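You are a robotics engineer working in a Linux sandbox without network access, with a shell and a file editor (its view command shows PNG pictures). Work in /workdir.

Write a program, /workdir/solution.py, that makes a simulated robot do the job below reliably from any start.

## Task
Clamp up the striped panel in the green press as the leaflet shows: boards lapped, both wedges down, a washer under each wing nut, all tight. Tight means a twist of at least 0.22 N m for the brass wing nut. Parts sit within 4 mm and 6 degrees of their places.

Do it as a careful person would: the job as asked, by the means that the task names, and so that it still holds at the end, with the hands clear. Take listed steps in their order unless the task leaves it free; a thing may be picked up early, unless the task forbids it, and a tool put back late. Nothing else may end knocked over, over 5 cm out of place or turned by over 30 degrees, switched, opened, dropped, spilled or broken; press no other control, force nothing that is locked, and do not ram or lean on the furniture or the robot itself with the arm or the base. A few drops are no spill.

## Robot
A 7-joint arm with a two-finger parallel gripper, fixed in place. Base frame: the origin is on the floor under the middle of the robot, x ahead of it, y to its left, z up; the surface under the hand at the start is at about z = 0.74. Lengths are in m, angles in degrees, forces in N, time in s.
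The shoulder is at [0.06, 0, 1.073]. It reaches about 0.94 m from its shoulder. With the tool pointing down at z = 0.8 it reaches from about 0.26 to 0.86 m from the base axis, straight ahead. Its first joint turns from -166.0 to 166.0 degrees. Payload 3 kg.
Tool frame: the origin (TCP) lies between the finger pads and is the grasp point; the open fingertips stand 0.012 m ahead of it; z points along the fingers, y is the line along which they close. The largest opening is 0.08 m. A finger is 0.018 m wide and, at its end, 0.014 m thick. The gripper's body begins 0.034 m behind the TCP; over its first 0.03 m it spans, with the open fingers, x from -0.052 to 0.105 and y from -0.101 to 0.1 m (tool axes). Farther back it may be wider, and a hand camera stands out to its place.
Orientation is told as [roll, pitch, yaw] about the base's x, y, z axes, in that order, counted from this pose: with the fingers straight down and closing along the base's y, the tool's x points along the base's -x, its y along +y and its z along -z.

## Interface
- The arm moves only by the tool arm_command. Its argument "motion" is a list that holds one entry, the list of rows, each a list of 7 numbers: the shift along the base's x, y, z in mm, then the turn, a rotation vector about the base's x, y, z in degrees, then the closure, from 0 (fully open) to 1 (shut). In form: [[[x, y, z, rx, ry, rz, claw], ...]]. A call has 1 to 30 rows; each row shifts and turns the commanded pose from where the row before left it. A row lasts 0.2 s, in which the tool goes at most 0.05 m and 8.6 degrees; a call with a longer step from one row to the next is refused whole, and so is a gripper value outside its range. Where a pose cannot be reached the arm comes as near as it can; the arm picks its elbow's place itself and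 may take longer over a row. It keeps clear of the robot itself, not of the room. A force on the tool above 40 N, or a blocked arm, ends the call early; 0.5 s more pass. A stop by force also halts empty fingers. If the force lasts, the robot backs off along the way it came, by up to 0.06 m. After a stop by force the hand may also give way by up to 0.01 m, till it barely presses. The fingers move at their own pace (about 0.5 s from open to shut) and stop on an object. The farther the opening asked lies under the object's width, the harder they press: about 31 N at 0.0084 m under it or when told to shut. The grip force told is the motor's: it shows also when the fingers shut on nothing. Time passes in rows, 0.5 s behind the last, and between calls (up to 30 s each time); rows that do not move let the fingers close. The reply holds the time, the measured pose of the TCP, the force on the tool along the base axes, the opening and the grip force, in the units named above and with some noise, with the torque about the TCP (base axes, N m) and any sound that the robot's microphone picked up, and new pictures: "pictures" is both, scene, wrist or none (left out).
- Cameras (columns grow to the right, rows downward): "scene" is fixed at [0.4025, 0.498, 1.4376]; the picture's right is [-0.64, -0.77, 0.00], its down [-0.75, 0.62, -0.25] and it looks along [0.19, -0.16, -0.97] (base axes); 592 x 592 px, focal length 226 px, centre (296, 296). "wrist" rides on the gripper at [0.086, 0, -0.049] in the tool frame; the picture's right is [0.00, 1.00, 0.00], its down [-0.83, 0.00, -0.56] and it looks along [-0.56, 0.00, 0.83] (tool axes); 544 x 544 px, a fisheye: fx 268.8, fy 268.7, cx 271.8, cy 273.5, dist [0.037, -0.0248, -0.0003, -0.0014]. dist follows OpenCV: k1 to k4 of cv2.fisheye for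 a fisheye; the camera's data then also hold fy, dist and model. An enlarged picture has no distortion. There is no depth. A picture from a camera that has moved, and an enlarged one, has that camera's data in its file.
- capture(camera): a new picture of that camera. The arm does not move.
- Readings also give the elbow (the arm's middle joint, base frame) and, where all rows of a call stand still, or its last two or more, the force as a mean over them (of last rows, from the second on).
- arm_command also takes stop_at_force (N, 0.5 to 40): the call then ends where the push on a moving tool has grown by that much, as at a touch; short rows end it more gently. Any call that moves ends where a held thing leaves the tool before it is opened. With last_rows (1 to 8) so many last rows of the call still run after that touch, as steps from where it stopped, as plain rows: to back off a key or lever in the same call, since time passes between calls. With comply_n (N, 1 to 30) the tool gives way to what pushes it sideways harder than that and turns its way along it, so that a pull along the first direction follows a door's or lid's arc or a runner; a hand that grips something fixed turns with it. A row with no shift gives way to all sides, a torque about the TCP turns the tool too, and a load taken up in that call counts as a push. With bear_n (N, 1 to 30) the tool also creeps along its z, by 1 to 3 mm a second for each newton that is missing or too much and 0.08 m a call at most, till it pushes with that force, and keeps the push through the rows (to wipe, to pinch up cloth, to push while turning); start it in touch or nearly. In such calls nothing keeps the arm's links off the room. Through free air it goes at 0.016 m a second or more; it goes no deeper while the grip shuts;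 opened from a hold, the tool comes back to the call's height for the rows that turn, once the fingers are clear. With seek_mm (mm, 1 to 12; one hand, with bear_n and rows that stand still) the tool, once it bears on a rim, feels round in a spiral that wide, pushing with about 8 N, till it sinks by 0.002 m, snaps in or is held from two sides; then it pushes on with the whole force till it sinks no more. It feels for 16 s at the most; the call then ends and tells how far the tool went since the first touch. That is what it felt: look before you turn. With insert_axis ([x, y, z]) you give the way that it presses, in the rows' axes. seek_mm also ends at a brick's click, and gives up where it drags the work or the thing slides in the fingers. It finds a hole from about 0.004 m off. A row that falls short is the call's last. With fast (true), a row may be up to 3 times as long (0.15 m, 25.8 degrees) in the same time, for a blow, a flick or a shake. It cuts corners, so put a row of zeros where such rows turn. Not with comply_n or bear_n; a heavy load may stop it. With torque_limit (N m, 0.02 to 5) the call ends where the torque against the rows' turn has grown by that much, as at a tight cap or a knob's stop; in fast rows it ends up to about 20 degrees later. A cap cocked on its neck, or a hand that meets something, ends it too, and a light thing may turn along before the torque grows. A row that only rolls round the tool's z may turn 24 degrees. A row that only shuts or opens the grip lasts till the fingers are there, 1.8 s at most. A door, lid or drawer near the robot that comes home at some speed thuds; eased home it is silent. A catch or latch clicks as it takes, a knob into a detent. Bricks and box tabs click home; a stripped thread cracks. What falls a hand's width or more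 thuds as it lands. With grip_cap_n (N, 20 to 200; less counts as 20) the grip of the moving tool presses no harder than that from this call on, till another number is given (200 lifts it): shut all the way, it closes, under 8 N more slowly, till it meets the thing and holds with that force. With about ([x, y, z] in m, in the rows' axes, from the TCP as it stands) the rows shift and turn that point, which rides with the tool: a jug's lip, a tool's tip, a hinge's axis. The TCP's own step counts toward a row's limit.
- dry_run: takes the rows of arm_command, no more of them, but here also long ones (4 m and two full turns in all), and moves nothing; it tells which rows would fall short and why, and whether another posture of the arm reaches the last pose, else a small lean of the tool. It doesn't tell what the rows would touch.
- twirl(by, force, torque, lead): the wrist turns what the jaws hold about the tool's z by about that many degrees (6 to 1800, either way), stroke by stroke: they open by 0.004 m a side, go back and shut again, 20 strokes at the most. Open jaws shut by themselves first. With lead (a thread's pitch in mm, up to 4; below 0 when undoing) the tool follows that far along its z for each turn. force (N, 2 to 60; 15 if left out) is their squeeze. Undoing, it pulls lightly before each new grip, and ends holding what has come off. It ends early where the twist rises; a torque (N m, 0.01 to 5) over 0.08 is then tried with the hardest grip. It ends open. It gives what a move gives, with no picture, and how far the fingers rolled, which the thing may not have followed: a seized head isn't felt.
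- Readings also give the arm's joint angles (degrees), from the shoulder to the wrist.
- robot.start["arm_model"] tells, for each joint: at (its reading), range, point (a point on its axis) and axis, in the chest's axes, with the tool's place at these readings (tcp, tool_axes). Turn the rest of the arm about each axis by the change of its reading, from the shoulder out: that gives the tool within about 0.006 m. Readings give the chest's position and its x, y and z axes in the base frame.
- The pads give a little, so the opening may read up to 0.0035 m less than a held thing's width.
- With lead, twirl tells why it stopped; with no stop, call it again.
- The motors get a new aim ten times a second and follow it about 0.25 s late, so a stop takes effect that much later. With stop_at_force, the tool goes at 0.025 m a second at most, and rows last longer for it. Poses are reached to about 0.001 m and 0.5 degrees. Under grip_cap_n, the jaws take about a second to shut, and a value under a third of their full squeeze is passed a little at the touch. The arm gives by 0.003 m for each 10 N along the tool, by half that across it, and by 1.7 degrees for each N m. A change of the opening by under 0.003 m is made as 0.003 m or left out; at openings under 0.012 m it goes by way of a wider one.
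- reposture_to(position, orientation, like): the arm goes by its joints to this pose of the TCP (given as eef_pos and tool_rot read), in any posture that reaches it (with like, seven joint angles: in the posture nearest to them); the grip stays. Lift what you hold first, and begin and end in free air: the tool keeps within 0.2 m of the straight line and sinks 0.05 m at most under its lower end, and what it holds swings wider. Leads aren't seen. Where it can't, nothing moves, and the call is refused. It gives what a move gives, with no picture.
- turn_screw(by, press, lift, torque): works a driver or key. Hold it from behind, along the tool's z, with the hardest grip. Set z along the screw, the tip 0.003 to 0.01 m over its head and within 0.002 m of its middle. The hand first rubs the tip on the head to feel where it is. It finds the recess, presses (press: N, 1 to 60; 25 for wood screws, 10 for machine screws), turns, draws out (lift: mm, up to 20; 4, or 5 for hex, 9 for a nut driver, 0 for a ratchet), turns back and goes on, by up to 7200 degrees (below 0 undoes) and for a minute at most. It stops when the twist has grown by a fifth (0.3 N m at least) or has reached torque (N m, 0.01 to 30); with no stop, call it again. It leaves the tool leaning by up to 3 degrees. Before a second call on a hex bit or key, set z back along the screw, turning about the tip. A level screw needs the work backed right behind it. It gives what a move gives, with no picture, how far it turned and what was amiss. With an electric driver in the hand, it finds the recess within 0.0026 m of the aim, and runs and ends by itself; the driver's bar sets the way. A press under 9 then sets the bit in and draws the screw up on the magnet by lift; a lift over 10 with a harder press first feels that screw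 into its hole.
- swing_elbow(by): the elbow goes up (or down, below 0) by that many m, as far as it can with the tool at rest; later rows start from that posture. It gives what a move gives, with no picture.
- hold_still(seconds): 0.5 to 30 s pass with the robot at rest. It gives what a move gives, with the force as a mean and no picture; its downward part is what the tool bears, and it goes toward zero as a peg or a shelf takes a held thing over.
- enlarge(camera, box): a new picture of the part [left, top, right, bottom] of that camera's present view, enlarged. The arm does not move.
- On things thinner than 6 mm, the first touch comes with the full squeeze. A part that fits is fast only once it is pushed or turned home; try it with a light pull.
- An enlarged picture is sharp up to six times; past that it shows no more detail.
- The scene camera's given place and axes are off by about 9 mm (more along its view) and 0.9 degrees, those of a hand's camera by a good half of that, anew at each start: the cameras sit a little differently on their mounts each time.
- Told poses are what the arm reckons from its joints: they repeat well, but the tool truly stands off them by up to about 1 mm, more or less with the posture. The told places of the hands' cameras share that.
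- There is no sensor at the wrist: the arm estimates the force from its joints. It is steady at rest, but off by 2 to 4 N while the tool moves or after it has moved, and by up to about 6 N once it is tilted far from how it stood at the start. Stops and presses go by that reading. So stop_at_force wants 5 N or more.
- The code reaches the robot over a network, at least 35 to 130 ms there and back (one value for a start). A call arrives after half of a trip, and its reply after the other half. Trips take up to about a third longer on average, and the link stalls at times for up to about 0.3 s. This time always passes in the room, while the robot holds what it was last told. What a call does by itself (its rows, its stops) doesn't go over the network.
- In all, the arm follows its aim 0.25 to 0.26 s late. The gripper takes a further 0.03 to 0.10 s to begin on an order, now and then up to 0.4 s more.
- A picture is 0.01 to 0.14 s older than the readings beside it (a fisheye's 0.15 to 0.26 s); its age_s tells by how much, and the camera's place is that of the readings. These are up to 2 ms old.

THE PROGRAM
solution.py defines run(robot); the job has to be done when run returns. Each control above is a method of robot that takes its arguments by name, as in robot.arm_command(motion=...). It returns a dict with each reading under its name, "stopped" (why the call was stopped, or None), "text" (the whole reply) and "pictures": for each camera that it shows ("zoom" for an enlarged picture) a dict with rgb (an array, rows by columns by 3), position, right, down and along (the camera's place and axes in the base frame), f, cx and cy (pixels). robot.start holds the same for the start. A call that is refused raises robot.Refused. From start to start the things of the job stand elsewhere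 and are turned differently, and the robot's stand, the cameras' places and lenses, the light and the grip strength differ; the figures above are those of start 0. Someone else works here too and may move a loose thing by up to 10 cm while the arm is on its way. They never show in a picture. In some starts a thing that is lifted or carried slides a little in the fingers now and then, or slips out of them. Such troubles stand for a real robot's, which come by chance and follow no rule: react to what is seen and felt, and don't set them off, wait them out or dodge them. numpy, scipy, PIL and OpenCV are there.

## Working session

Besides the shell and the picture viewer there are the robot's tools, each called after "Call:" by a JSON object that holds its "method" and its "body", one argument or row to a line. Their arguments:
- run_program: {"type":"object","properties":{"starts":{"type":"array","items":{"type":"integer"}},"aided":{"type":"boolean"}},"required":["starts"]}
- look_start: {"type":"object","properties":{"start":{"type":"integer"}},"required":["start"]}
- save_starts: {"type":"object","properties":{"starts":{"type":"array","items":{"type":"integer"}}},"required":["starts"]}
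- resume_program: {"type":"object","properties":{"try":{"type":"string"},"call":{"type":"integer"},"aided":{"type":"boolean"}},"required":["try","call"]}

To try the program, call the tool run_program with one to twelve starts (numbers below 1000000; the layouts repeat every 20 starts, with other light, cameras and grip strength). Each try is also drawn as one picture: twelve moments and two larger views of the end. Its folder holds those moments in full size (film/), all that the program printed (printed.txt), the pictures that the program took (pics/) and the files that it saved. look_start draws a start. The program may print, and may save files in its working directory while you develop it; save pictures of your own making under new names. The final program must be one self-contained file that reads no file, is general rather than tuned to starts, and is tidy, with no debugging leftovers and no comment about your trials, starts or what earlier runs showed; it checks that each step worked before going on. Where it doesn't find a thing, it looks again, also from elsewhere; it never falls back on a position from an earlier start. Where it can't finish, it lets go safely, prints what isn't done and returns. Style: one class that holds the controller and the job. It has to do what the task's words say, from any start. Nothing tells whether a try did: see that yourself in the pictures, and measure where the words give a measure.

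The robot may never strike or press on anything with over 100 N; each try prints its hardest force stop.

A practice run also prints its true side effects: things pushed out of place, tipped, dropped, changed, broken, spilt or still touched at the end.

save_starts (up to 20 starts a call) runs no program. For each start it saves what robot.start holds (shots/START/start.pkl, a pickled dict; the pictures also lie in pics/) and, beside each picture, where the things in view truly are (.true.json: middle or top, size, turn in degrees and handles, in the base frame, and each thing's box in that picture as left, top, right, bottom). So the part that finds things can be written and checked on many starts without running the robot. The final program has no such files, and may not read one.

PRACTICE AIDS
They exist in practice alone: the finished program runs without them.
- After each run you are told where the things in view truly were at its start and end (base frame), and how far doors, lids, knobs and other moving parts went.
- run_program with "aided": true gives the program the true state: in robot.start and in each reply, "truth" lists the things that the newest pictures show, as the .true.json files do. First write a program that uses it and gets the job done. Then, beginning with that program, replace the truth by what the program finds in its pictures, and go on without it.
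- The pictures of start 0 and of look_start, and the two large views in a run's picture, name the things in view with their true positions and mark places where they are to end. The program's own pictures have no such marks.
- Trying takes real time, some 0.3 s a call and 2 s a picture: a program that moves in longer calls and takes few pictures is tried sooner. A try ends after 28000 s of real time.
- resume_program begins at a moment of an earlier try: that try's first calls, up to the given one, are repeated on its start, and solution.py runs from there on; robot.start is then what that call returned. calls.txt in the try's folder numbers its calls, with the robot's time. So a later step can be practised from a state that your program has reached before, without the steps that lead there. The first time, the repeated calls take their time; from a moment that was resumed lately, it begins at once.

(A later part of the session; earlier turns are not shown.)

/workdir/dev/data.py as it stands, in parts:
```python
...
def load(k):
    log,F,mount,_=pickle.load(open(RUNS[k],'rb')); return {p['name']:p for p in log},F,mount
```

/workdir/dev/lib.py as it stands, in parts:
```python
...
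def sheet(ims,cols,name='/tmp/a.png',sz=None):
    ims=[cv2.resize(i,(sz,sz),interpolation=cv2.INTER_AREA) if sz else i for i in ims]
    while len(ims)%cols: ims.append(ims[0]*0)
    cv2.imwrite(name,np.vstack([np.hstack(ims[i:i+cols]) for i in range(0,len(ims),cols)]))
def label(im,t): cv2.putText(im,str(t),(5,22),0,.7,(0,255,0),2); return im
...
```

```bash
cd /workdir; cat src/a_geometry.py src/b_vision.py
```

```text
"""Clamps up the striped panel in the green press, in the order of the leaflet.

Every part is found by fitting its shape to pictures of the wrist camera, is looked at again in
the fingers, and is checked in its place before the next one is fetched. Lengths are in m unless
they are multiplied by MM; poses are 4 x 4 matrices in the base frame.
"""
from copy import copy
from types import SimpleNamespace

import cv2
import numpy as np
from scipy.optimize import least_squares
from scipy.spatial import ConvexHull
from scipy.spatial.transform import Rotation

MM = 1e-3
UP = np.array([0.0, 0.0, 1.0])
FINGERS_DOWN = np.diag([-1.0, 1.0, -1.0])
BENCH_Z = 0.74
FULL_OPENING = 0.08
FINGERTIP = 0.012


# ---------------------------------------------------------------- poses

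def pose(position=(0, 0, 0), rotation=np.eye(3)):
    result = np.eye(4)
    result[:3, :3], result[:3, 3] = rotation, position
    return result


def turn(axis, degrees):
    return Rotation.from_rotvec(np.asarray(axis, float) * degrees, degrees=True).as_matrix()


def unit(vector):
    return vector / np.maximum(np.linalg.norm(vector, axis=-1, keepdims=True), 1e-12)


def apply(frame, points):
    return np.asarray(points) @ frame[:3, :3].T + frame[:3, 3]


def inverse(frame):
    return pose(-frame[:3, :3].T @ frame[:3, 3], frame[:3, :3].T)


def shifted(frame, shift):
    return pose(frame[:3, 3] + shift, frame[:3, :3])


def nudged(frame, step):
    """The frame moved by a shift and a rotation vector, both in its own axes."""
    return frame @ pose(step[:3], Rotation.from_rotvec(step[3:]).as_matrix())


def heading(vector):
    return np.degrees(np.arctan2(vector[1], vector[0]))


def wrapped(degrees, period=360):
    return (degrees + period / 2) % period - period / 2


def angle_between(first, second):
    return np.degrees(np.arccos(np.clip(unit(first) @ unit(second), -1, 1)))


def rotation_between(first, second):
    return turn(unit(np.cross(first, second)), angle_between(first, second))


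def tool_axes(yaw, pitch=0.0):
    """Fingers down and the camera looking along yaw; pitch above 0 lifts the camera's side."""
    return turn(UP, yaw) @ turn((0, 1, 0), pitch) @ FINGERS_DOWN


# ---------------------------------------------------------------- shapes (corners in mm)

def block(xs, ys, zs, bevel=0.0, along=2):
    """A box; the bevel runs round its section as seen along the given axis."""
    corners = []
    for signs in np.ndindex(2, 2, 2):
        corner = np.array([span[side] for span, side in zip((xs, ys, zs), signs)], float)
        for axis in {0, 1, 2} - {along}:
            corners.append(corner + np.eye(3)[axis] * bevel * (1 - 2 * signs[axis]))
    return np.unique(corners, axis=0)


def capped_block(xs, ys, height, bevel=0.8):
    """A box that stands on z = 0, with a bevel round its top."""
    inner = [(low + bevel, high - bevel) for low, high in (xs, ys)]
    return np.vstack([block(xs, ys, (0, height - bevel)), block(*inner, (height, height))])


def lathe(profile, x=0.0, y=0.0, sides=32):
    angles = np.linspace(0, 2 * np.pi, sides, endpoint=False)
    return np.vstack([np.c_[x + r * np.cos(angles), y + r * np.sin(angles), np.full(sides, z)]
                      for r, z in profile])


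def prism(profile, half_width):
    return np.array([(x, y, z) for x, z in profile for y in (-half_width, half_width)], float)


def make_shape(pieces, spacing, creased=(), holes=()):
    """A union of convex pieces, with the edge points that a camera may see of it.

    An edge point is a row: place, direction, the normals of its two faces, and whether it
    also shows as a crease. Holes are (x, y, z, radius, side) circles on faces across z.
    """
    corners = [np.asarray(piece) * MM for piece in pieces]
    hulls = [ConvexHull(piece) for piece in corners]
    planes = [np.unique(hull.equations.round(7), axis=0) for hull in hulls]
    rows = []
    for index, (points, hull) in enumerate(zip(corners, hulls)):
        own = []
        normals = hull.equations[:, :3]
        for face, neighbours in enumerate(hull.neighbors):
            for apex, other in enumerate(neighbours):
                flatness = normals[face] @ normals[other]
                if other < face or flatness > 0.99999:
                    continue
                start, end = points[np.delete(hull.simplices[face], apex)]
                count = int(np.linalg.norm(end - start) / (spacing * MM) + 0.7)
                crease = index in creased and flatness < 0.6
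                own += [[*(start + (end - start) * (k + 0.5) / count), *unit(end - start),
                         *normals[face], *normals[other], crease] for k in range(count)]
        own = np.array(own)
        for other, faces in enumerate(planes):
            if other != index:
                gap = (own[:, :3] @ faces[:, :3].T + faces[:, 3]).max(1)
                on_floor = (own[:, 2] < 0.1 * MM) & (corners[other][:, 2].max() < 0.1 * MM)
                own = own[(gap > 0.3 * MM) | (on_floor & (own[:, 2] > -0.1 * MM) & (index > other))]
        rows.append(own)
    for x, y, z, radius, side in holes:
        for angle in np.linspace(0, 2 * np.pi, 24, endpoint=False):
            out = np.array([np.cos(angle), np.sin(angle), 0])
            place = (np.array([x, y, z]) + radius * out) * MM
            rows.append([[*place, *np.cross(UP, out), 0, 0, side, 0, 0, side, True]])
    every = np.vstack(corners)
    return SimpleNamespace(corners=corners, planes=planes, edges=np.vstack(rows), points=every,
                           radius=np.linalg.norm(every, axis=1).max())


STUDS = np.array([(x, y, 62) for x in (132, -132) for y in (56, -56)]) * MM


def press_shape():
    """Origin in the middle of the base's top, x from the fence to the wedge block."""
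    pieces = [block((-155, 155), (-95, 95), (-20, 0)),
              capped_block((-100.2, 100.2), (81, 93.2), 21.5),
              capped_block((-100.2, 100.2), (-93.2, -81), 21.5),
              capped_block((-115.4, -101.2), (-40.2, 40.2), 25.8),
              capped_block((109.5, 120.2), (-42.2, 42.2), 25.8)]
    pieces += [capped_block((102, 113), ys, 25.8)
               for ys in ((-42.2, -33.5), (-10.5, 10.5), (33.5, 42.2))]
    pieces += [lathe([(4, 0), (4, 60), (3.2, 61.8)], x, y, 24) for x, y, _ in STUDS / MM]
    return make_shape(pieces, 2.5)


def board_shape(overhang, tongue):
    """The overhang is on top toward -x, the tongue below toward +x."""
    upper = block((-18, 11.6 if tongue else 18), (-80, 80), (0, 7), 0.9, along=1)
    lower = block((-12 if overhang else -18, 18), (-80, 80), (-7, 0), 0.9, along=1)
    core = block((-12 if overhang else -18, 11.6 if tongue else 18), (-80, 80), (-6, 6))
    return make_shape([upper, lower, core], 2.5)


def wedge_shape():
    """Stands along z, the narrow end down, and tapers across x."""
    def section(inset):
        half = [(10.15 - inset, -26 + inset), (12.45 - inset, 12), (12.65 - inset, 26 - inset)]
        return half + [(-x, z) for x, z in half]
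    return make_shape([np.vstack([prism(section(0), 9.9), prism(section(1.1), 11)])], 1.5)


def nut_shape():
    """Origin in the middle of the hub, the wings up and along x."""
    wing = np.array([(7, -4.2), (13.6, -2.2), (19.5, 6.5), (20.1, 12.8), (17.5, 16.1), (12, 16.1),
                     (6.9, 5.5)])
    pieces = [lathe([(9.55, -5.5), (9.55, 5.5)]), prism(wing, 2.37), prism(wing * (-1, 1), 2.37)]
    return make_shape(pieces, 1.2, creased=(0,),
                      holes=[(0, 0, 5.5 * side, 4.15, side) for side in (1, -1)])


def finger_shape():
    """The finger on the +y side, its pad's face on y = 0. Its edges are those of its front."""
    shape = make_shape([block((-9, 9), (0, 14.4), (-7.5, 12)),
                        [(x, y, z) for x in (-10, 10) for y, z in ((7, -6), (15, -6), (14, -26), (27, -26))],
                        block((-11, 11), (14, 28), (-36, -24))], 2.0)
    tip = [(8.8, y, 10.05, 0, 1, 0) for y in np.arange(1.5, 13, 0.25)]
    sides = [(8.8, y, z, 0, 0, 1) for y in (9.36, 14.35) for z in np.arange(-3, 7, 0.25)]
    shape.marks = np.array(tip + sides) * (MM, MM, MM, 1, 1, 1)
    return shape


SHAPES = {
    "finger": finger_shape(),
    "palm": make_shape([block((-30, 20), (-101, 101), (-70, -34))], 50),
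    "press": press_shape(),
    "caul": make_shape([block((-145, 145), (-11, 11), (-8, 8), 0.5, along=0)], 3.0,
                       holes=[(x, 0, 7.6 * side, 4.7, side) for x in (-132, 132) for side in (1, -1)]),
    "first board": board_shape(overhang=False, tongue=True),
    "lapped board": board_shape(overhang=True, tongue=True),
    "last board": board_shape(overhang=True, tongue=False),
    "wedge": wedge_shape(),
    "washer": make_shape([lathe([(12, -2), (12, 2)], sides=48)], 1.2, creased=(0,),
                         holes=[(0, 0, 2 * side, 4.35, side) for side in (1, -1)]),
    "nut": nut_shape(),
}


def thing(kind, frame, **more):
    return SimpleNamespace(kind=kind, shape=SHAPES[kind], pose=frame, **more)


# ---------------------------------------------------------------- the arm

def arm_frames(model, joints):
    """The joints' points and axes, and the tool's pose, in the chest's axes."""
    frame, points, axes = np.eye(4), [], []
    for point, axis, change in zip(model["point"], model["axis"], joints - model["at"]):
        points.append(apply(frame, point))
        axes.append(frame[:3, :3] @ axis)
        rotation = cv2.Rodrigues(axis * np.radians(change))[0]
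        frame = frame @ pose(point - rotation @ point, rotation)
    return np.array(points), np.array(axes), frame @ model["tool"]


def solve_joints(model, target):
    """The elbow-up joint angles that give a tool pose in the chest's axes, or None."""
    low, high = model["range"].T
    azimuth = heading(target[:3, 3] - model["point"][0])
    upright = rotation_between(target[:3, 2], -UP) @ target[:3, :3]
    roll = wrapped(azimuth - heading(-upright[:, 0]) - (low[6] + high[6]) / 2) + (low[6] + high[6]) / 2
    joints = np.array([azimuth, 15, 0, 115, 0, 50, roll], float)
    ease = np.array([1, 1, 0.15, 1, 1, 1, 1])
    for _ in range(40):
        points, axes, tool = arm_frames(model, joints)
        spin = cv2.Rodrigues(target[:3, :3] @ tool[:3, :3].T)[0].ravel()
        error = np.r_[target[:3, 3] - tool[:3, 3], 0.3 * spin]
        if np.linalg.norm(error) < 0.3 * MM:
            return joints
        jacobian = np.c_[np.cross(axes, tool[:3, 3] - points), 0.3 * axes].T * ease
        step = np.degrees(ease * (jacobian.T @ np.linalg.solve(
            jacobian @ jacobian.T + 1e-4 * np.eye(6), error)))
        joints = np.clip(joints + step * min(1, 25 / np.abs(step).max()), low + 3, high - 3)
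    return None


# ---------------------------------------------------------------- pictures

COLOUR_AXES = np.array([[0.233, 1.5, -1.25], [0.233, 0, 2.5], [0.233, -1.5, -1.25]], np.float32)


def camera_pose(picture):
    axes = np.array([picture["right"], picture["down"], picture["along"]]).T
    return pose(picture["position"], Rotation.from_matrix(axes).as_matrix())


def picture_pixels(picture, local):
    """Where points given in a camera's own axes show in its picture, fisheye or not."""
    off_axis = np.maximum(np.linalg.norm(local[..., :2], axis=-1, keepdims=True), 1e-9)
    angle = np.arctan2(off_axis, local[..., 2:])
    if "dist" in picture:
        radius = angle * np.polyval([*picture["dist"][::-1], 1], angle ** 2)
    else:
        radius = np.tan(np.minimum(angle, 1.5))
    return local[..., :2] / off_axis * radius * picture["f"] + (picture["cx"], picture["cy"])


def make_view(picture, tool, mount, opening):
    """An enlarged picture of the wrist camera, with the hand's state when it was taken."""
    soft = np.sqrt(cv2.GaussianBlur(picture["rgb"].astype(np.float32), (0, 0), 0.7) + 4)
    return SimpleNamespace(rgb=picture["rgb"], colours=soft @ COLOUR_AXES, f=picture["f"],
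                           centre=np.array([picture["cx"], picture["cy"]]) - 0.5,
                           foreground=np.zeros(soft.shape[:2], np.float32),
                           tool=tool, camera=tool @ mount, opening=opening)


def pixels(view, local):
    return local[..., :2] / np.maximum(local[..., 2:], MM) * view.f + view.centre


def project(view, points):
    return pixels(view, apply(inverse(view.camera), points))


def sample(image, where, outside=None):
    where = where.astype(np.float32)
    border = cv2.BORDER_REPLICATE if outside is None else cv2.BORDER_CONSTANT
    return cv2.remap(image, where[..., 0], where[..., 1], cv2.INTER_LINEAR, borderMode=border,
                     borderValue=(outside or 0,) * 4)


def hand_parts(tool, opening):
    fingers = [thing("finger", tool @ pose((0, side * opening / 2, 0), np.diag([1, side, 1])))
               for side in (1, -1)]
    return fingers + [thing("palm", tool)]


def hidden(points, eye, part, margin):
    """Which points lie behind a part, grown by the margin, as seen from the eye."""
    back = inverse(part.pose)
    points, eye = apply(back, points), apply(back, eye)
    result = np.zeros(len(points), bool)
    for faces in part.shape.planes:
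        start = points @ faces[:, :3].T + faces[:, 3] - margin
        end = faces[:, :3] @ eye + faces[:, 3] - margin
        crossing = start / np.where(start == end, 1e-12, start - end)
        enters = np.where(end < start, crossing, 0).max(1)
        leaves = np.where(end >= start, crossing, 1).min(1)
        result |= np.maximum(enters, 0) < np.minimum(leaves, 1)
    return result


def in_picture(part, edges, view):
    where = project(view, apply(part.pose, edges[:, :3]))
    return edges[((where > 6) & (where < len(view.rgb) - 7)).all(1)]


def outline_edges(part, view):
    """The rows of a part's edges that are outlines or creases from where the camera is."""
    edges = part.shape.edges
    to_eye = apply(inverse(part.pose), view.camera[:3, 3]) - edges[:, :3]
    first, second = ((edges[:, k:k + 3] * to_eye).sum(1) > 0 for k in (6, 9))
    return edges[(first != second) | (first & (edges[:, 12] > 0))]


def visible_edges(part, view, others=()):
    """The outlines and creases that neither the part itself, the hand nor the others hide."""
    edges = in_picture(part, outline_edges(part, view), view)
    for other in [part, *hand_parts(view.tool, view.opening), *others]:
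        margin = -0.1 * MM if other is part else 0.3 * MM
        edges = edges[~hidden(apply(part.pose, edges[:, :3]), view.camera[:3, 3], other, margin)]
    return edges


def silhouette(view, parts):
    mask = np.zeros(view.rgb.shape[:2], np.uint8)
    for part in parts:
        for corners in part.shape.corners:
            where = np.clip(project(view, apply(part.pose, corners)), -9000, 9000)
            cv2.fillConvexPoly(mask, cv2.convexHull(where.round().astype(np.int32)), 1)
    return mask


def find_edges(view, where, normals, reach):
    """For each pixel, the offset along its normal to the likeliest edge, and that edge's strength."""
    offsets = np.linspace(-reach - 1, reach + 1, int(4 * min(reach, 8)) + 5)
    lines = where[:, None] + normals[:, None] * offsets[:, None]
    across = normals[:, None, ::-1] * (1.5, -1.5)
    profile = sum(sample(view.colours, lines + k * across) for k in (-1, 0, 1)) / 3
    slope = np.linalg.norm(profile[:, 2:] - profile[:, :-2], axis=2)
    left, middle, right, offsets = slope[:, :-2], slope[:, 1:-1], slope[:, 2:], offsets[2:-2]
    merit = np.where((middle >= left) & (middle >= right), middle, 0)
    merit = np.sqrt(merit) * np.exp(-0.6 * (offsets / reach) ** 2)
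    best = np.arange(len(where)), merit.argmax(1)
    bend = np.minimum(left[best] - 2 * middle[best] + right[best], -1e-6)
    fine = np.clip((left[best] - right[best]) / bend / 2, -1, 1) * (offsets[1] - offsets[0])
    return offsets[best[1]] + fine, np.where(merit[best] > 0, middle[best], 0)


def edge_equations(part, view, edges, reach):
    """Pixel offsets of a part's edges, their weights, and their slopes by part and camera pose."""
    relative = inverse(view.camera) @ part.pose
    local = apply(relative, edges[:, :3])
    where = pixels(view, local)
    along = unit(pixels(view, apply(relative, edges[:, :3] + edges[:, 3:6] * MM)) - where)
    normals = along[:, ::-1] * (-1, 1)
    offsets, strength = find_edges(view, where, normals, reach)
    slope = np.c_[normals, -(normals * local[:, :2]).sum(1) / local[:, 2]] * view.f / local[:, 2:]
    own = slope @ relative[:3, :3]
    return (offsets, np.clip(strength / 0.6 - 0.3, 0, 1), np.c_[own, np.cross(edges[:, :3], own)],
            -np.c_[slope, np.cross(local, slope)])


def spread(millimetres, degrees):
    return np.r_[np.broadcast_to(millimetres, 3) * MM, np.radians(np.broadcast_to(degrees, 3))]


ARM_PLAY = spread(0.35, 0.1)
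EXACT = np.full(6, 1e-7)


def fit(part, views, others=(), reach=6, doubt=spread(10, 20), play=ARM_PLAY, mount_doubt=EXACT,
        with_fingers=False):
    """Moves a part's pose till its edges lie on those of the views.

    The edges are sought within reach (mm) at first. Doubt is how far the pose may be off, play
    how far each view's pose and mount_doubt how far the camera's mount. Sets part.support, the
    share of its edges that were found, and returns the mount's correction.
    """
    limits = np.r_[doubt, mount_doubt, np.tile(play, len(views))]
    state, part.support = np.zeros(len(limits)), 0.0
    for share in (1, 0.7, 0.45, 0.25, 0.12, 0, 0):
        equations, found = [], []
        for index, told in enumerate(views):
            own = slice(12 + 6 * index, 18 + 6 * index)
            for target in [part, *hand_parts(told.tool, told.opening)[:2 * with_fingers]]:
                distance = max(np.linalg.norm(told.camera[:3, 3] - target.pose[:3, 3]), 0.08)
                width = np.clip(share * reach * MM * told.f / distance, 2, 40)
                view = copy(told)
                view.camera = nudged(told.camera, state[6:12] + state[own] * (target is part))
                edges = (visible_edges(part, view, others) if target is part
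                         else in_picture(target, target.shape.marks, view))
                if len(edges) == 0:
                    continue
                offsets, weights, by_part, by_camera = edge_equations(target, view, edges, width)
                rows = np.zeros((len(edges), len(state)))
                rows[:, 6:12] = by_camera
                if target is part:
                    rows[:, :6], rows[:, own] = by_part, by_camera
                    found.append(weights * np.exp(-(offsets / max(1, view.f / 900)) ** 2))
                equations.append((rows, offsets, weights, np.full(len(edges), max(0.5, width / 4))))
        if not found:
            return np.zeros(6)
        rows, offsets, weights, widths = map(np.concatenate, zip(*equations))
        step = np.zeros(len(state))
        for _ in range(4):
            weighted = rows.T * weights / (widths ** 2 + (offsets - rows @ step) ** 2) / 10
            step = np.linalg.solve(weighted @ rows + np.diag(limits ** -2.0),
                                   weighted @ offsets - state / limits ** 2)
        state += step
        part.pose = nudged(part.pose, step[:6])
    part.support = np.concatenate(found).mean()
    return state[6:12]


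def edge_field(view, blur):
    """Per pixel, the doubled direction of its edge, and the outward slope of the foreground."""
    across, down = (cv2.Sobel(view.colours, -1, *order) / 8 for order in ((1, 0), (0, 1)))
    power = (across ** 2 + down ** 2).sum(2)
    channels = [(across ** 2 - down ** 2).sum(2) / (power + 0.1) / 3,
                2 * (across * down).sum(2) / (power + 0.1) / 3]
    channels += [-cv2.Sobel(view.foreground, -1, *order) / 8 for order in ((1, 0), (0, 1))]
    return cv2.GaussianBlur(np.dstack(channels), (0, 0), blur)


def search(guesses, views, shifts, step, others=None):
    """Shifts each guess to where its outline best meets the views' edges; best guesses first.

    The shifts lie about step (mm) apart. What hides the edges is only heeded if others is given.
    """
    scales = [view.f / np.linalg.norm(view.camera[:3, 3] - guesses[0].pose[:3, 3]) for view in views]
    fields = [edge_field(view, max(1.0, 0.6 * step * MM * scale)) for view, scale in zip(views, scales)]
    for guess in guesses:
        scores = np.zeros(len(shifts))
        for view, field in zip(views, fields):
            edges = outline_edges(guess, view) if others is None else visible_edges(guess, view, others)
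            thinning = 1 + len(edges) // 120
            edges = edges[::thinning]
            if len(edges) == 0:
                continue
            relative = inverse(view.camera) @ guess.pose
            local = apply(relative, edges[:, :3])
            along, outward = (pixels(view, apply(relative, edges[:, :3] + way * MM)) - pixels(view, local)
                              for way in (edges[:, 3:6], edges[:, 6:9] + edges[:, 9:12]))
            nx, ny = (unit(along)[:, ::-1] * (-1, 1)).T
            side = np.sign(nx * outward[:, 0] + ny * outward[:, 1]) * (edges[:, 12] == 0)
            wanted = np.c_[nx * nx - ny * ny, 2 * nx * ny, nx * side, ny * side]
            wanted *= np.linalg.norm(along, axis=1, keepdims=True) * thinning
            where = pixels(view, (shifts @ view.camera[:3, :3])[:, None].astype(np.float32)
                           + local.astype(np.float32))
            scores += sample(field, where, 0).reshape(len(shifts), -1) @ wanted.ravel()
        guess.pose, guess.score = shifted(guess.pose, shifts[scores.argmax()]), scores.max()
    return sorted(guesses, key=lambda guess: -guess.score)


def lattice(reaches, step):
    """Shifts on a grid of step mm, out to the reaches (mm) along x, y and z."""
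    ticks = [np.arange(-(reach // step), reach // step + 1) * step for reach in reaches]
    return np.stack(np.meshgrid(*ticks), -1).reshape(-1, 3) * MM
```

```bash
cd /workdir; cat src/c_motion.py src/d_find.py src/e_arm.py; cat dev/build.sh dev/hook.py dev/lib.py
```

```text
# ---------------------------------------------------------------- paths

CRUISE_Z = BENCH_Z + 0.095


class Mishap(Exception):
    """A step did not go as planned."""


def lean_and_yaw(frame):
    """A tool pose as a lean from the vertical and a yaw that the wrist reaches without wrapping."""
    lean = rotation_between(-UP, frame[:3, 2])
    middle = heading(frame[:3, 3]) + 45
    yaw = middle + wrapped(heading(-lean.T @ frame[:3, 0]) - middle)
    return Rotation.from_matrix(lean).as_rotvec(degrees=True), yaw


def rows_between(start, end, stride):
    """Rows of a straight move. A last row of 3 mm makes the arm land within about 0.2 mm."""
    (lean, yaw), (end_lean, end_yaw) = lean_and_yaw(start), lean_and_yaw(end)
    shift = (end[:3, 3] - start[:3, 3]) / MM
    length = np.linalg.norm(shift)
    angle = abs(end_yaw - yaw) + np.linalg.norm(end_lean - lean)
    if length < 0.05 and angle < 0.05:
        return []
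    tail = 3 / length if length > 6 and stride > 3 else 0
    count = int(np.ceil(max(length * (1 - tail) / stride, angle / 8)))
    shares = np.unique([*np.linspace(0, 1 - tail, count + 1), 1])
    angle_shares = np.minimum(shares / (1 - tail), 1)
    axes = [turn(lean + (end_lean - lean) * share, 1) @ tool_axes(yaw + (end_yaw - yaw) * share)
            for share in angle_shares]
    return [np.r_[shift * share, Rotation.from_matrix(after @ before.T).as_rotvec(degrees=True)]
            for share, before, after in zip(np.diff(shares), axes, axes[1:])]


# ---------------------------------------------------------------- finding things

def ground_grid(centre, half, step, height):
    ticks = np.arange(-half, half, step)
    xs, ys = np.meshgrid(ticks + centre[0], ticks + centre[1])
    return np.dstack([xs, ys, np.full_like(xs, height)])


def log_colours(rgb):
    return np.log(cv2.GaussianBlur(rgb.astype(np.float32), (0, 0), 1) + 6)


def is_green(colours):
    red, green, blue = np.moveaxis(colours, -1, 0)
    return (green - 0.7 * red - 0.3 * blue > 0.075) & (green > blue + 0.1) & (green > red - 0.05)


def green_base(pictures, centre, half):
    """The rough pose of the press's green base, its y pointing away from the robot, or None."""
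    step, best, least = 4 * MM, None, 0.08
    grid = ground_grid(centre, half, step, BENCH_Z + 20 * MM)
    for picture in pictures:
        where = picture_pixels(picture, apply(inverse(camera_pose(picture)), grid))
        mask = is_green(log_colours(sample(picture["rgb"], where, 0))).astype(np.uint8)
        mask = cv2.morphologyEx(mask, cv2.MORPH_CLOSE, np.ones((7, 7), np.uint8))
        for outline in cv2.findContours(mask, cv2.RETR_EXTERNAL, cv2.CHAIN_APPROX_NONE)[0]:
            middle, sides, angle = cv2.minAreaRect(outline)
            misfit = np.abs(np.sort(sides) * step - (0.19, 0.31)).sum()
            if misfit < least:
                place = grid[0, 0] + np.r_[middle, 0] * step
                across = heading(place) + wrapped(angle + 90 * (sides[0] > sides[1]) - heading(place), 180)
                best, least = pose(place, turn(UP, across - 90)), misfit
    return best


def press_in(view, rough):
    guesses = [thing("press", rough @ pose(rotation=turn(UP, angle))) for angle in (-2, 0, 2)]
    press = search(guesses, [view], lattice((24, 24, 0), 3), 3, others=())[0]
    fit(press, [view], reach=6, doubt=spread(8, (1, 1, 2)))
    return press


def best_supported(parts):
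    return max(parts, key=lambda part: part.support)


def calibrate(rough, views, mount):
    """The press and the camera's mount that fit views of the press and the fingers."""
    press = best_supported(press_in(views[0], rough @ pose(rotation=turn(UP, angle)))
                           for angle in (0, 180))
    seen = [press_in(view, press.pose) for view in views]
    pairs = [(view.tool, inverse(view.camera) @ one.pose) for view, one in zip(views, seen)
             if one.support > 0.8 * press.support]

    def misfit(steps):
        corners = press.shape.corners[0]
        target = apply(nudged(press.pose, steps[:6]), corners)
        gaps = [apply(tool @ nudged(mount, steps[6:]) @ relative, corners) - target
                for tool, relative in pairs]
        return np.r_[np.ravel(gaps), 0.2 * steps[6:9]] / MM

    steps = least_squares(misfit, np.zeros(12), x_scale=MM, loss="soft_l1").x
    press.pose, mount = nudged(press.pose, steps[:6]), nudged(mount, steps[6:])
    for reach, with_fingers in ((3, False), (3.5, True)):
        for view in views:
            view.camera = view.tool @ mount
        mount = nudged(mount, fit(press, views, reach=reach, doubt=spread(5, 1),
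                                  mount_doubt=spread(5, 0.7), with_fingers=with_fingers))
    return press, mount


def mark_foreground(view, centre, half, fixed):
    """Marks in a view what stands out from the grey bench, apart from the hand and fixed parts."""
    colours = log_colours(view.rgb)
    light, warmth = colours.mean(2), colours[..., 0] - colours[..., 2]
    hand = cv2.dilate(silhouette(view, hand_parts(view.tool, view.opening)), np.ones((7, 7), np.uint8))
    known = cv2.dilate(silhouette(view, fixed), np.ones((5, 5), np.uint8)) | is_green(colours)
    view.clear = 1 - hand.astype(np.float32)
    where = project(view, ground_grid(centre, half, half / 30, BENCH_Z))
    bench = sample(view.clear * (1 - known), where, 0) > 0.99
    if bench.any():
        light, warmth = (image - np.percentile(sample(image, where)[bench], 35) for image in (light, warmth))
    standing_out = (warmth + 0.25 * light + 0.5 * np.maximum(light - 0.5, 0) - 0.08) / 0.25
    view.foreground = (np.clip(standing_out, 0, 1) * view.clear * (1 - known)).astype(np.float32)


def foreground_map(views, grid):
    """The foreground that the views agree on, at the height of a grid."""
    layers = []
    for view in views:
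        where = project(view, grid)
        layers.append(np.where(sample(view.clear, where, 0) > 0.99, sample(view.foreground, where), 2))
    least = np.min(layers, axis=0)
    return np.where(least < 2, least, 0).astype(np.float32)


def patches(views, centre, half, length, width):
    """Places and headings of foreground patches of about this size (mm), the clearest first."""
    step = 2.0
    grid = ground_grid(centre, half, step * MM, BENCH_Z + 18 * MM)
    image = foreground_map(views, grid)
    pivot = ((len(image) - 1) / 2,) * 2
    best, headings = np.zeros_like(image), np.zeros_like(image)
    cells = int(length / step), int(width / step)
    for angle in np.arange(0, 180, min(30, 450 / length)):
        matrix = cv2.getRotationMatrix2D(pivot, angle, 1)
        level = cv2.warpAffine(image, matrix, image.shape)
        inside = cv2.blur(level, (cells[0] - 1 | 1, cells[1] - 1 | 1))
        strips = cv2.blur(level, (3, cells[1] | 1)), cv2.blur(level, (cells[0] | 1, 3))
        round_about = [np.roll(strip, side * (count // 2 + 3), axis)
                       for strip, count, axis in zip(strips, cells, (1, 0)) for side in (1, -1)]
        contrast = inside - 0.5 * np.mean(round_about, axis=0) - 0.3 * np.max(round_about, axis=0)
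        contrast = cv2.warpAffine(contrast, matrix, image.shape, flags=cv2.WARP_INVERSE_MAP | 1)
        headings[contrast > best] = angle
        best = np.maximum(best, contrast)
    found = []
    while best.max() > 0.25 and len(found) < 14:
        row, column = np.unravel_index(best.argmax(), best.shape)
        frame = pose(grid[row, column], turn(UP, headings[row, column]))
        found.append((frame, best[row, column]))
        local = np.abs(apply(inverse(frame), grid)) / MM
        best[(local[..., 0] < 0.6 * length + 8) & (local[..., 1] < 0.6 * width + 8)] = 0
    return found


# ---------------------------------------------------------------- the controller and the job

class PanelClamper:
    def __init__(self, robot):
        self.robot = robot
        self.reading = robot.start
        self.claw = 0.0
        self.arm = {key: np.array(value, float) for key, value in robot.start["arm_model"].items()}
        self.arm["axis"] = unit(self.arm["axis"])
        self.arm["tool"] = pose(self.arm["tcp"],
                                Rotation.from_matrix(self.arm["tool_axes"].T).as_matrix())
        self.chest = pose(robot.start["chest position"], np.array(robot.start["chest axes"]).T)
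        self.lens = robot.start["pictures"]["wrist"]
        self.told_mount = inverse(self.tool) @ camera_pose(self.lens)
        self.mount = self.told_mount
        self.press = None
        self.mats = []
        self.placed = []
        self.loose = []
        self.held = None

    # ------------------------------------------------------------ moving

    @property
    def tool(self):
        tilt = Rotation.from_euler("xyz", self.reading["tool_rot"], degrees=True).as_matrix()
        return pose(self.reading["eef_pos"], tilt @ FINGERS_DOWN)

    @property
    def opening(self):
        return self.reading["gripper_width"]

    def joints_for(self, target):
        return solve_joints(self.arm, inverse(self.chest) @ target)

    def command(self, rows, **options):
        """Runs rows of shifts (mm) and turns (degrees); tells whether all of them ran."""
        rows = [[*map(float, row), self.claw] for row in rows]
        for first in range(0, len(rows), 30):
            self.reading = self.robot.arm_command(motion=[rows[first:first + 30]], **options)
            if self.reading["stopped"]:
                return False
        return True

    def move(self, *targets, stride=40, rest=0, **options):
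        """Goes straight from pose to pose, by stride mm a row, and rests for some rows."""
        rows, start = [], self.tool
        for target in targets:
            rows += rows_between(start, target, stride)
            start = target
        return self.command(rows + [np.zeros(6)] * rest, **options)

    def settle(self, target):
        """Comes to a pose finely. The arm ignores steps under 1 mm, so it goes by way of a lift."""
        for _ in range(3):
            if np.linalg.norm(self.tool[:3, 3] - target[:3, 3]) < 0.25 * MM:
                return
            self.move(shifted(target, 3 * MM * UP))
            self.move(target, rest=1)

    def set_opening(self, opening):
        self.claw = float(np.clip(1 - opening / FULL_OPENING, 0, 1))
        self.command([np.zeros(6)] * 2)

    def travel(self, target, rest=0):
        """Goes up, over everything on the bench, and down to a pose."""
        stops = []
        for end in (self.tool, target):
            stops.append(shifted(end, UP * max(0.0, CRUISE_Z - self.lowest_point(end))))
        if not self.move(*stops, target, rest=rest):
            raise Mishap(f"the arm was stopped on its way: {self.reading['stopped']}")

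    def lowest_point(self, tool):
        parts = hand_parts(tool, self.opening)
        points = [apply(part.pose, part.shape.points) for part in parts]
        if self.held:
            points.append(apply(tool @ self.held.grip, self.held.shape.points))
        return np.vstack(points)[:, 2].min()

    def lift_elbow(self):
        """The elbow wanders sideways over long moves; this brings it back over the arm."""
        joints = self.joints_for(self.tool)
        if joints is None or abs(joints[4] - self.reading["joint angles"][4]) < 12:
            return
        try:
            self.reading = self.robot.reposture_to(
                position=list(self.reading["eef_pos"]), orientation=list(self.reading["tool_rot"]),
                like=joints.tolist())
        except self.robot.Refused as refusal:
            print(f"The elbow stays where it is: {refusal}")

    # ------------------------------------------------------------ looking

    def look(self, points):
        """An enlarged picture of the wrist camera that spans these points."""
        where = picture_pixels(self.lens, apply(inverse(self.tool @ self.mount), points))
        middle = np.clip((where.min(0) + where.max(0)) / 2, 90, 454)
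        half = np.clip((where.max(0) - where.min(0)) / 2, 45, None)
        box = np.clip([*(middle - half), *(middle + half)], 40, 504).astype(int).tolist()
        picture = self.robot.enlarge(camera="wrist", box=box)["pictures"]["zoom"]
        tool = camera_pose(picture) @ inverse(self.told_mount)
        return make_view(picture, tool, self.mount, self.opening)

    def bring_camera(self, eye, yaw, pitches=(0, -10, -20)):
        """Brings the camera to a place, or as near to it as the arm reaches."""
        inward = unit(np.r_[self.chest[:2, 3] - eye[:2], 0])
        for shortfall in np.arange(0, 0.2, 0.02):
            for pitch in pitches:
                axes = tool_axes(yaw, pitch)
                target = pose(eye + shortfall * inward - axes @ self.mount[:3, 3], axes)
                if self.joints_for(target) is not None:
                    self.travel(target, rest=2)
                    return
        raise Mishap("a viewpoint is out of reach")

    def look_round(self, centre, points, yaw, offsets, pitches=(0, -10, -20)):
        """Pictures of points from several places, given as offsets (ahead, left, up) from a centre."""
        views = []
        for offset in offsets:
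            self.bring_camera(centre + turn(UP, yaw) @ offset, yaw, pitches)
            views.append(self.look(points))
        return views

    def find_press(self):
        """Finds the press, and from it and the fingers how the camera truly sits on the hand."""
        rough = green_base(self.robot.start["pictures"].values(), (0, 0), 0.9)
        for azimuth in (0, 45, -45, 90, -90):
            if rough is not None:
                break
            self.bring_camera(turn(UP, azimuth) @ (0.35, 0, 0) + (BENCH_Z + 0.38) * UP, azimuth, (20, 0))
            rough = green_base(self.robot.capture(camera="wrist")["pictures"].values(), (0, 0), 0.9)
        if rough is None:
            raise Mishap("the green press was not found")
        centre, yaw = rough[:3, 3], heading(rough[:3, 1])
        frame = apply(rough, block((-185, 185), (-125, 125), (0, 60)) * MM)
        views = self.look_round(centre, frame, yaw, [(-0.06, 0, 0.34)], (20, 10, 0))
        self.lift_elbow()
        closer = green_base(self.robot.capture(camera="wrist")["pictures"].values(), centre[:2], 0.3)
        rough = rough if closer is None else closer
        views += self.look_round(centre, frame, yaw, [(-0.15, 0.12, 0.28), (-0.15, -0.12, 0.28)])
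        views += self.look_round(centre, frame, yaw + 90, [(-0.19, 0, 0.26)])
        self.travel(pose(apply(rough, (0, -0.04, 0.055)), tool_axes(yaw)), rest=2)
        views.append(self.look(apply(self.tool, block((0, 9), (-65, 65), (0, 60)) * MM)))
        self.press, self.mount = calibrate(rough, views, self.mount)
        if self.press.support < 0.6:
            raise Mishap("the press does not look as it should")
#!/bin/sh
# build.sh            -> final solution.py ; build.sh x.py -> with dev hook and x.py's run()
cd /workdir
if [ -n "$1" ]; then cat src/[a-y]_*.py dev/hook.py "$@" > solution.py; else cat src/[a-z]_*.py > solution.py; fi
python3 -m py_compile solution.py


import pickle as _pk, time as _tm
np.set_printoptions(precision=2,suppress=True,linewidth=170)
LOG=[]
def desc(T): return f"{T[:3,3]*1e3} rpy {Rotation.from_matrix(T[:3,:3]).as_euler('xyz',degrees=True)}"
_look=PanelClamper.look
def _logged(self,points):
    v=_look(self,points); LOG.append(SimpleNamespace(**{k:x for k,x in vars(v).items() if k in('f','centre','tool','camera','opening')},jpg=cv2.imencode('.png',v.rgb)[1],tag=getattr(self,'tag',''))); return v
PanelClamper.look=_logged
def save(**more): _pk.dump(dict(views=LOG,**more),open('log.pkl','wb'))
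import sys,glob,pickle,time
sys.path.insert(0,'/workdir/dev')
for f in sorted(glob.glob('/workdir/src/[a-d]_*.py')): exec(compile(open(f).read(),f,'exec'))
from data import *
np.set_printoptions(precision=2,suppress=True,linewidth=160)
def views_of(L,mount,names,err=np.zeros(6)):
    return [make_view(L[n],camera_pose(L[n])@inverse(mount),nudged(mount,err),L[n]['opening']) for n in names]
def overlay(view,parts,others=(),col=(255,0,255),im=None):
    im=view.rgb[...,::-1].copy() if im is None else im
    for p in parts:
        e=visible_edges(p,view,[o for o in others if o is not p])
        for q in project(view,apply(p.pose,e[:,:3])): cv2.circle(im,tuple((q*16).round().astype(int).tolist()),12,col,-1,cv2.LINE_AA,4)
    return im
def sheet(ims,cols,name='/tmp/a.png',sz=None):
    ims=[cv2.resize(i,(sz,sz),interpolation=cv2.INTER_AREA) if sz else i for i in ims]
    while len(ims)%cols: ims.append(ims[0]*0)
    cv2.imwrite(name,np.vstack([np.hstack(ims[i:i+cols]) for i in range(0,len(ims),cols)]))
def label(im,t): cv2.putText(im,str(t),(5,22),0,.7,(0,255,0),2); return im
def desc(T): return f"{T[:3,3]*1e3} rpy {Rotation.from_matrix(T[:3,:3]).as_euler('xyz',degrees=True)}"
import json
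KIND={'oak caul':'caul','thick washer':'washer','beech wedge':'wedge','walnut edge board':'first board','pale edge board':'last board','pale lapped board':'lapped board','walnut lapped board':'lapped board'}
def truth(k):
    out=[]
    for t in json.load(open(f'/workdir/shots/{k%20}/pics/000_scene.true.json'))['things']:
        if t['name'] in KIND: out.append(thing(KIND[t['name']],pose(t['centre'],turn(UP,t['yaw'])),name=t['name'],tilt=t['tilt']))
    return out
def loadlog(run):
    D=pickle.load(open(f'/workdir/runs/{run}/log.pkl','rb')); V=[]
    for v in D['views']:
        w=make_view(dict(rgb=cv2.imdecode(v.jpg,1),f=v.f,cx=v.centre[0]+.5,cy=v.centre[1]+.5),v.tool,inverse(v.tool)@v.camera,v.opening); w.tag=v.tag; V.append(w)
    D['views']=V; return D
```

View /workdir/start0/pics/000_scene.png

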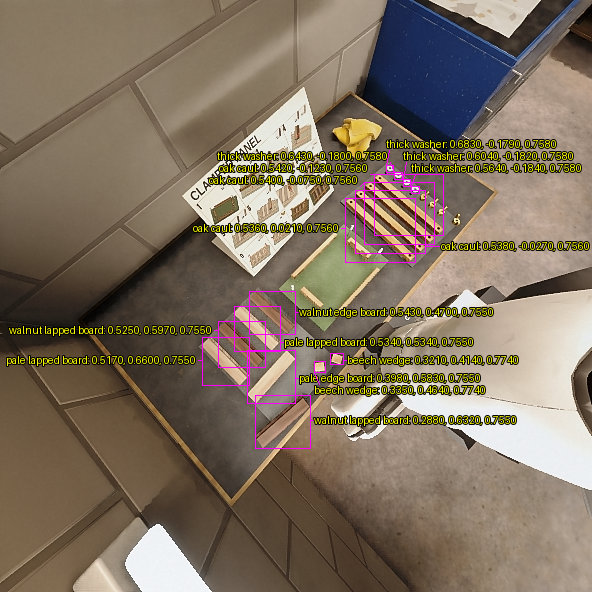

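```bash
cd /workdir; cat /tmp/t9.py; cat dev/data.py; cat dev/collect.py | tail -50; python3 -c "
import json
d=json.load(open('shots/0/pics/000_scene.true.json'))
for t in d['things']: print(t)
"
```

```text
exec(open('/workdir/dev/lib.py').read())
res=pickle.load(open('/workdir/dev/cal.pkl','rb')); ims=[]
for k in (0,2,6,7,13,16,8,12):
    L,F,m=load(k); P=thing('press',res[k][0])
    for side,nm in((-1,'B'),(1,'C')):
        V=views_of(L,m,[nm+c for c in'012'],res[k][1]); c=apply(P.pose,(side*.37,-.04,0)); t=time.time()
        for v in V: mark_foreground(v,c,.3,[P])
        g=ground_grid(c,.3,.002,.758); im=cv2.cvtColor((foreground_map(V,g)*255).astype(np.uint8),8); im=cv2.resize(im,None,fx=1.5,fy=1.5)
        for size,col in((((160,34),(0,0,255)),((22,22),(0,255,0)))if side<0 else(((290,22),(0,0,255)),((22,22),(0,255,0)))):
            for f,sc in patches(V,c,.3,*size):
                q=(apply(f,np.array([[1,1,0],[1,-1,0],[-1,-1,0],[-1,1,0]])*[*size,0]/2*MM)-g[0,0])[:,:2]/.002*1.5
                cv2.polylines(im,[q.round().astype(int)],True,col,1); cv2.putText(im,f'{sc*100:.0f}',tuple(q[0].astype(int).tolist()),0,.4,(255,200,0))
        ims.append(label(im[:450,:450].copy(),k))
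    print(k,round(time.time()-t,1),end=' ')
sheet(ims,4)
import pickle,glob
RUNS={int(p.split('start')[1].split('/')[0]):p for p in sorted(glob.glob('/workdir/runs/009_*/log.pkl')+glob.glob('/workdir/runs/010_*/log.pkl'))}
def load(k):
    log,F,mount,_=pickle.load(open(RUNS[k],'rb')); return {p['name']:p for p in log},F,mount
            pass
    def fish(s,Pc):
        L=s.lens; r=np.hypot(Pc[:,0],Pc[:,1])+1e-9; th=np.arctan2(r,Pc[:,2]); k=L['dist']
        td=th*(1+k[0]*th**2+k[1]*th**4+k[2]*th**6+k[3]*th**8)
        return np.c_[L['cx']+L['f']*td*Pc[:,0]/r,L['cy']+L['fy']*td*Pc[:,1]/r]
    def pic(s,name,P=None,box=None):
        if box is None:
            u=s.fish(apply(inverse(s.tool()@s.mount),P)); lo=np.clip(u.min(0),40,504); hi=np.clip(u.max(0),40,504); box=[*lo,*hi]
        p=dict(s.robot.enlarge(camera='wrist',box=[int(b) for b in box])['pictures']['zoom']); p.update(name=name,box=box,opening=s.now['gripper_width'],q=s.now['joint angles'],tcp=s.now['eef_pos'],rot=s.now['tool_rot']); s.log.append(p)
    def aimcam(s,target,cam,yaw,pitches):
        for pitch in pitches:
            R=tool_axes(yaw,pitch); T=pose(cam-R@s.mount[:3,3],R)
            if s.ik(T) is not None: s.move(T); return True
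        print('unreachable',cam); return False
def find_press(s,pics):
    g=np.mgrid[-0.9:0.9:0.004,-0.9:0.9:0.004].reshape(2,-1).T; P=np.c_[g,np.full(len(g),.758)]; best=None
    for name,p in pics.items():
        Pc=apply(inverse(s.campose(p)),P)
        u=s.fish(Pc) if 'dist' in p else Pc[:,:2]/np.maximum(Pc[:,2:],1e-3)*p['f']+[p['cx'],p['cy']]
        u=u.reshape(450,450,2).astype(np.float32); im=cv2.remap(p['rgb'],u[...,0],u[...,1],cv2.INTER_LINEAR).astype(np.float32)
        f=np.log(cv2.GaussianBlur(im,(0,0),1)+6); m=((f@[-.7,1,-.3]>0.075)&(f[...,1]>f[...,2]+.1)&(f[...,1]>f[...,0]-.05)).astype(np.uint8)
        m=cv2.morphologyEx(m,cv2.MORPH_CLOSE,np.ones((7,7),np.uint8))
        for c in cv2.findContours(m,cv2.RETR_EXTERNAL,cv2.CHAIN_APPROX_NONE)[0]:
            (cy,cx),(a,b),ang=cv2.minAreaRect(c)
            if a<b: a,b,ang=b,a,ang+90
            err=abs(a*4-310)+abs(b*4-190)
            if best is None or err<best[0]: best=(err,name,cx*.004-.9,cy*.004-.9,90-ang)
    return best
def run(robot):
    s=C(robot); b=find_press(s,robot.start['pictures'])
    c=np.array([b[2],b[3],.758]); az=heading(c); yaw=az+wrapped(b[4]+90-az,180)
    F=pose(c,turn(UP,yaw-90))
    ring=lambda c,r:c+lathe([(r,0)])
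    corners=apply(F,block((-175,175),(-115,115),(0,60))*MM)
    for k,(off,dy,pit) in enumerate((((0,-.06,.34),0,[20,10,0]),((-.12,-.15,.28),0,[0]),((.12,-.15,.28),0,[0]),((.19,0,.28),90,[0,-10]),((-.16,-.1,.28),-60,[0]))):
        s.aimcam(c,apply(F,off),yaw+dy,pit)
        if k==0: s.tidy()
        s.pic(f'P{k}',corners)
    s.move(pose(apply(F,(0,-.1,.12)),tool_axes(yaw)))
    for cl in(0,.5,1):
        s.claw=cl; s.move(s.aim,3); w=(1-cl)*105+65
        s.pic(f'F{cl}',box=[272-w,370-w*.6,272+w,470])
    s.claw=0; s.move(shifted(s.aim,[0,0,.1]))
    for side,nm in((-1,'B'),(1,'C')):
        t=apply(F,(side*.36,-.06,-.005)); az=heading(t); G=pose(t,turn(UP,az))
        for k,off in enumerate(((-.06,0,.37),(-.1,.15,.34),(-.1,-.15,.34))):
            s.aimcam(t,apply(G,off),az,[20,10,0,-10,-20])
            if k==0: s.tidy()
            s.pic(f'{nm}{k}',ring(t,.25))
    pickle.dump((s.log,F,s.mount,robot.start.get('truth')),open('log.pkl','wb'))
{'name': 'walnut edge board', 'centre': [0.543, 0.47, 0.755], 'size': [0.036, 0.16, 0.014], 'yaw': -82.0, 'tilt': 0, 'foot_top_z': [0.748, 0.762], 'box': [249, 291, 295, 334]}
{'name': 'pale lapped board', 'centre': [0.517, 0.66, 0.755], 'size': [0.036, 0.16, 0.014], 'yaw': -82.0, 'tilt': 0, 'foot_top_z': [0.748, 0.762], 'box': [202, 337, 249, 385]}
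{'name': 'walnut lapped board', 'centre': [0.288, 0.632, 0.755], 'size': [0.036, 0.16, 0.014], 'yaw': -1.0, 'tilt': 0, 'foot_top_z': [0.748, 0.762], 'box': [255, 395, 310, 448]}
{'name': 'pale lapped board', 'centre': [0.534, 0.534, 0.755], 'size': [0.036, 0.16, 0.014], 'yaw': -82.0, 'tilt': 0, 'foot_top_z': [0.748, 0.762], 'box': [234, 306, 280, 351]}
{'name': 'walnut lapped board', 'centre': [0.525, 0.597, 0.755], 'size': [0.036, 0.16, 0.014], 'yaw': -82.0, 'tilt': 0, 'foot_top_z': [0.748, 0.762], 'box': [218, 321, 265, 367]}
{'name': 'pale edge board', 'centre': [0.398, 0.583, 0.755], 'size': [0.036, 0.16, 0.014], 'yaw': 8.0, 'tilt': 0, 'foot_top_z': [0.748, 0.762], 'box': [247, 350, 295, 403]}
{'name': 'beech wedge', 'centre': [0.335, 0.464, 0.774], 'size': [0.025, 0.022, 0.052], 'yaw': -123.0, 'tilt': 0, 'foot_top_z': [0.748, 0.8], 'box': [314, 361, 325, 372]}
{'name': 'beech wedge', 'centre': [0.321, 0.414, 0.774], 'size': [0.025, 0.022, 0.052], 'yaw': 31.0, 'tilt': 0, 'foot_top_z': [0.748, 0.8], 'box': [330, 353, 343, 364]}
{'name': 'oak caul', 'centre': [0.536, 0.021, 0.756], 'size': [0.29, 0.022, 0.016], 'yaw': 2.0, 'tilt': 0, 'foot_top_z': [0.748, 0.764], 'box': [345, 198, 415, 262]}
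{'name': 'thick washer', 'centre': [0.564, -0.184, 0.758], 'size': [0.024, 0.024, 0.004], 'yaw': -88.0, 'tilt': 0, 'foot_top_z': [0.756, 0.76], 'box': [411, 186, 419, 193]}
{'name': 'oak caul', 'centre': [0.538, -0.027, 0.756], 'size': [0.29, 0.022, 0.016], 'yaw': 2.0, 'tilt': 0, 'foot_top_z': [0.748, 0.764], 'box': [355, 190, 425, 253]}
{'name': 'thick washer', 'centre': [0.604, -0.182, 0.758], 'size': [0.024, 0.024, 0.004], 'yaw': -88.0, 'tilt': 0, 'foot_top_z': [0.756, 0.76], 'box': [403, 179, 410, 186]}
{'name': 'oak caul', 'centre': [0.54, -0.075, 0.756], 'size': [0.29, 0.022, 0.016], 'yaw': 2.0, 'tilt': 0, 'foot_top_z': [0.748, 0.764], 'box': [364, 182, 434, 244]}
{'name': 'thick washer', 'centre': [0.643, -0.18, 0.758], 'size': [0.024, 0.024, 0.004], 'yaw': -88.0, 'tilt': 0, 'foot_top_z': [0.756, 0.76], 'box': [394, 172, 402, 179]}
{'name': 'oak caul', 'centre': [0.542, -0.123, 0.756], 'size': [0.29, 0.022, 0.016], 'yaw': 2.0, 'tilt': 0, 'foot_top_z': [0.748, 0.764], 'box': [374, 174, 443, 235]}
{'name': 'thick washer', 'centre': [0.683, -0.179, 0.758], 'size': [0.024, 0.024, 0.004], 'yaw': -88.0, 'tilt': 0, 'foot_top_z': [0.756, 0.76], 'box': [386, 165, 393, 172]}
```

```bash
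cd /workdir; cat > /tmp/v1.py <<'E'
exec(open('/workdir/dev/lib.py').read())
ims=[]
for k,n in ((0,'C0'),(8,'C0'),(12,'C1'),(13,'C0'),(6,'C2'),(16,'B0')):
    L,F,m=load(k); print(L[n]['rgb'].shape,L[n]['f']); ims.append(label(L[n]['rgb'][...,::-1].copy(),k))
sheet(ims,3,sz=620)
E
python3 /tmp/v1.py
```

```text
(544, 544, 3) 321.4
(544, 544, 3) 316.6
(544, 544, 3) 282.3
(544, 544, 3) 321.8
(544, 544, 3) 281.7
(544, 544, 3) 319.1
```

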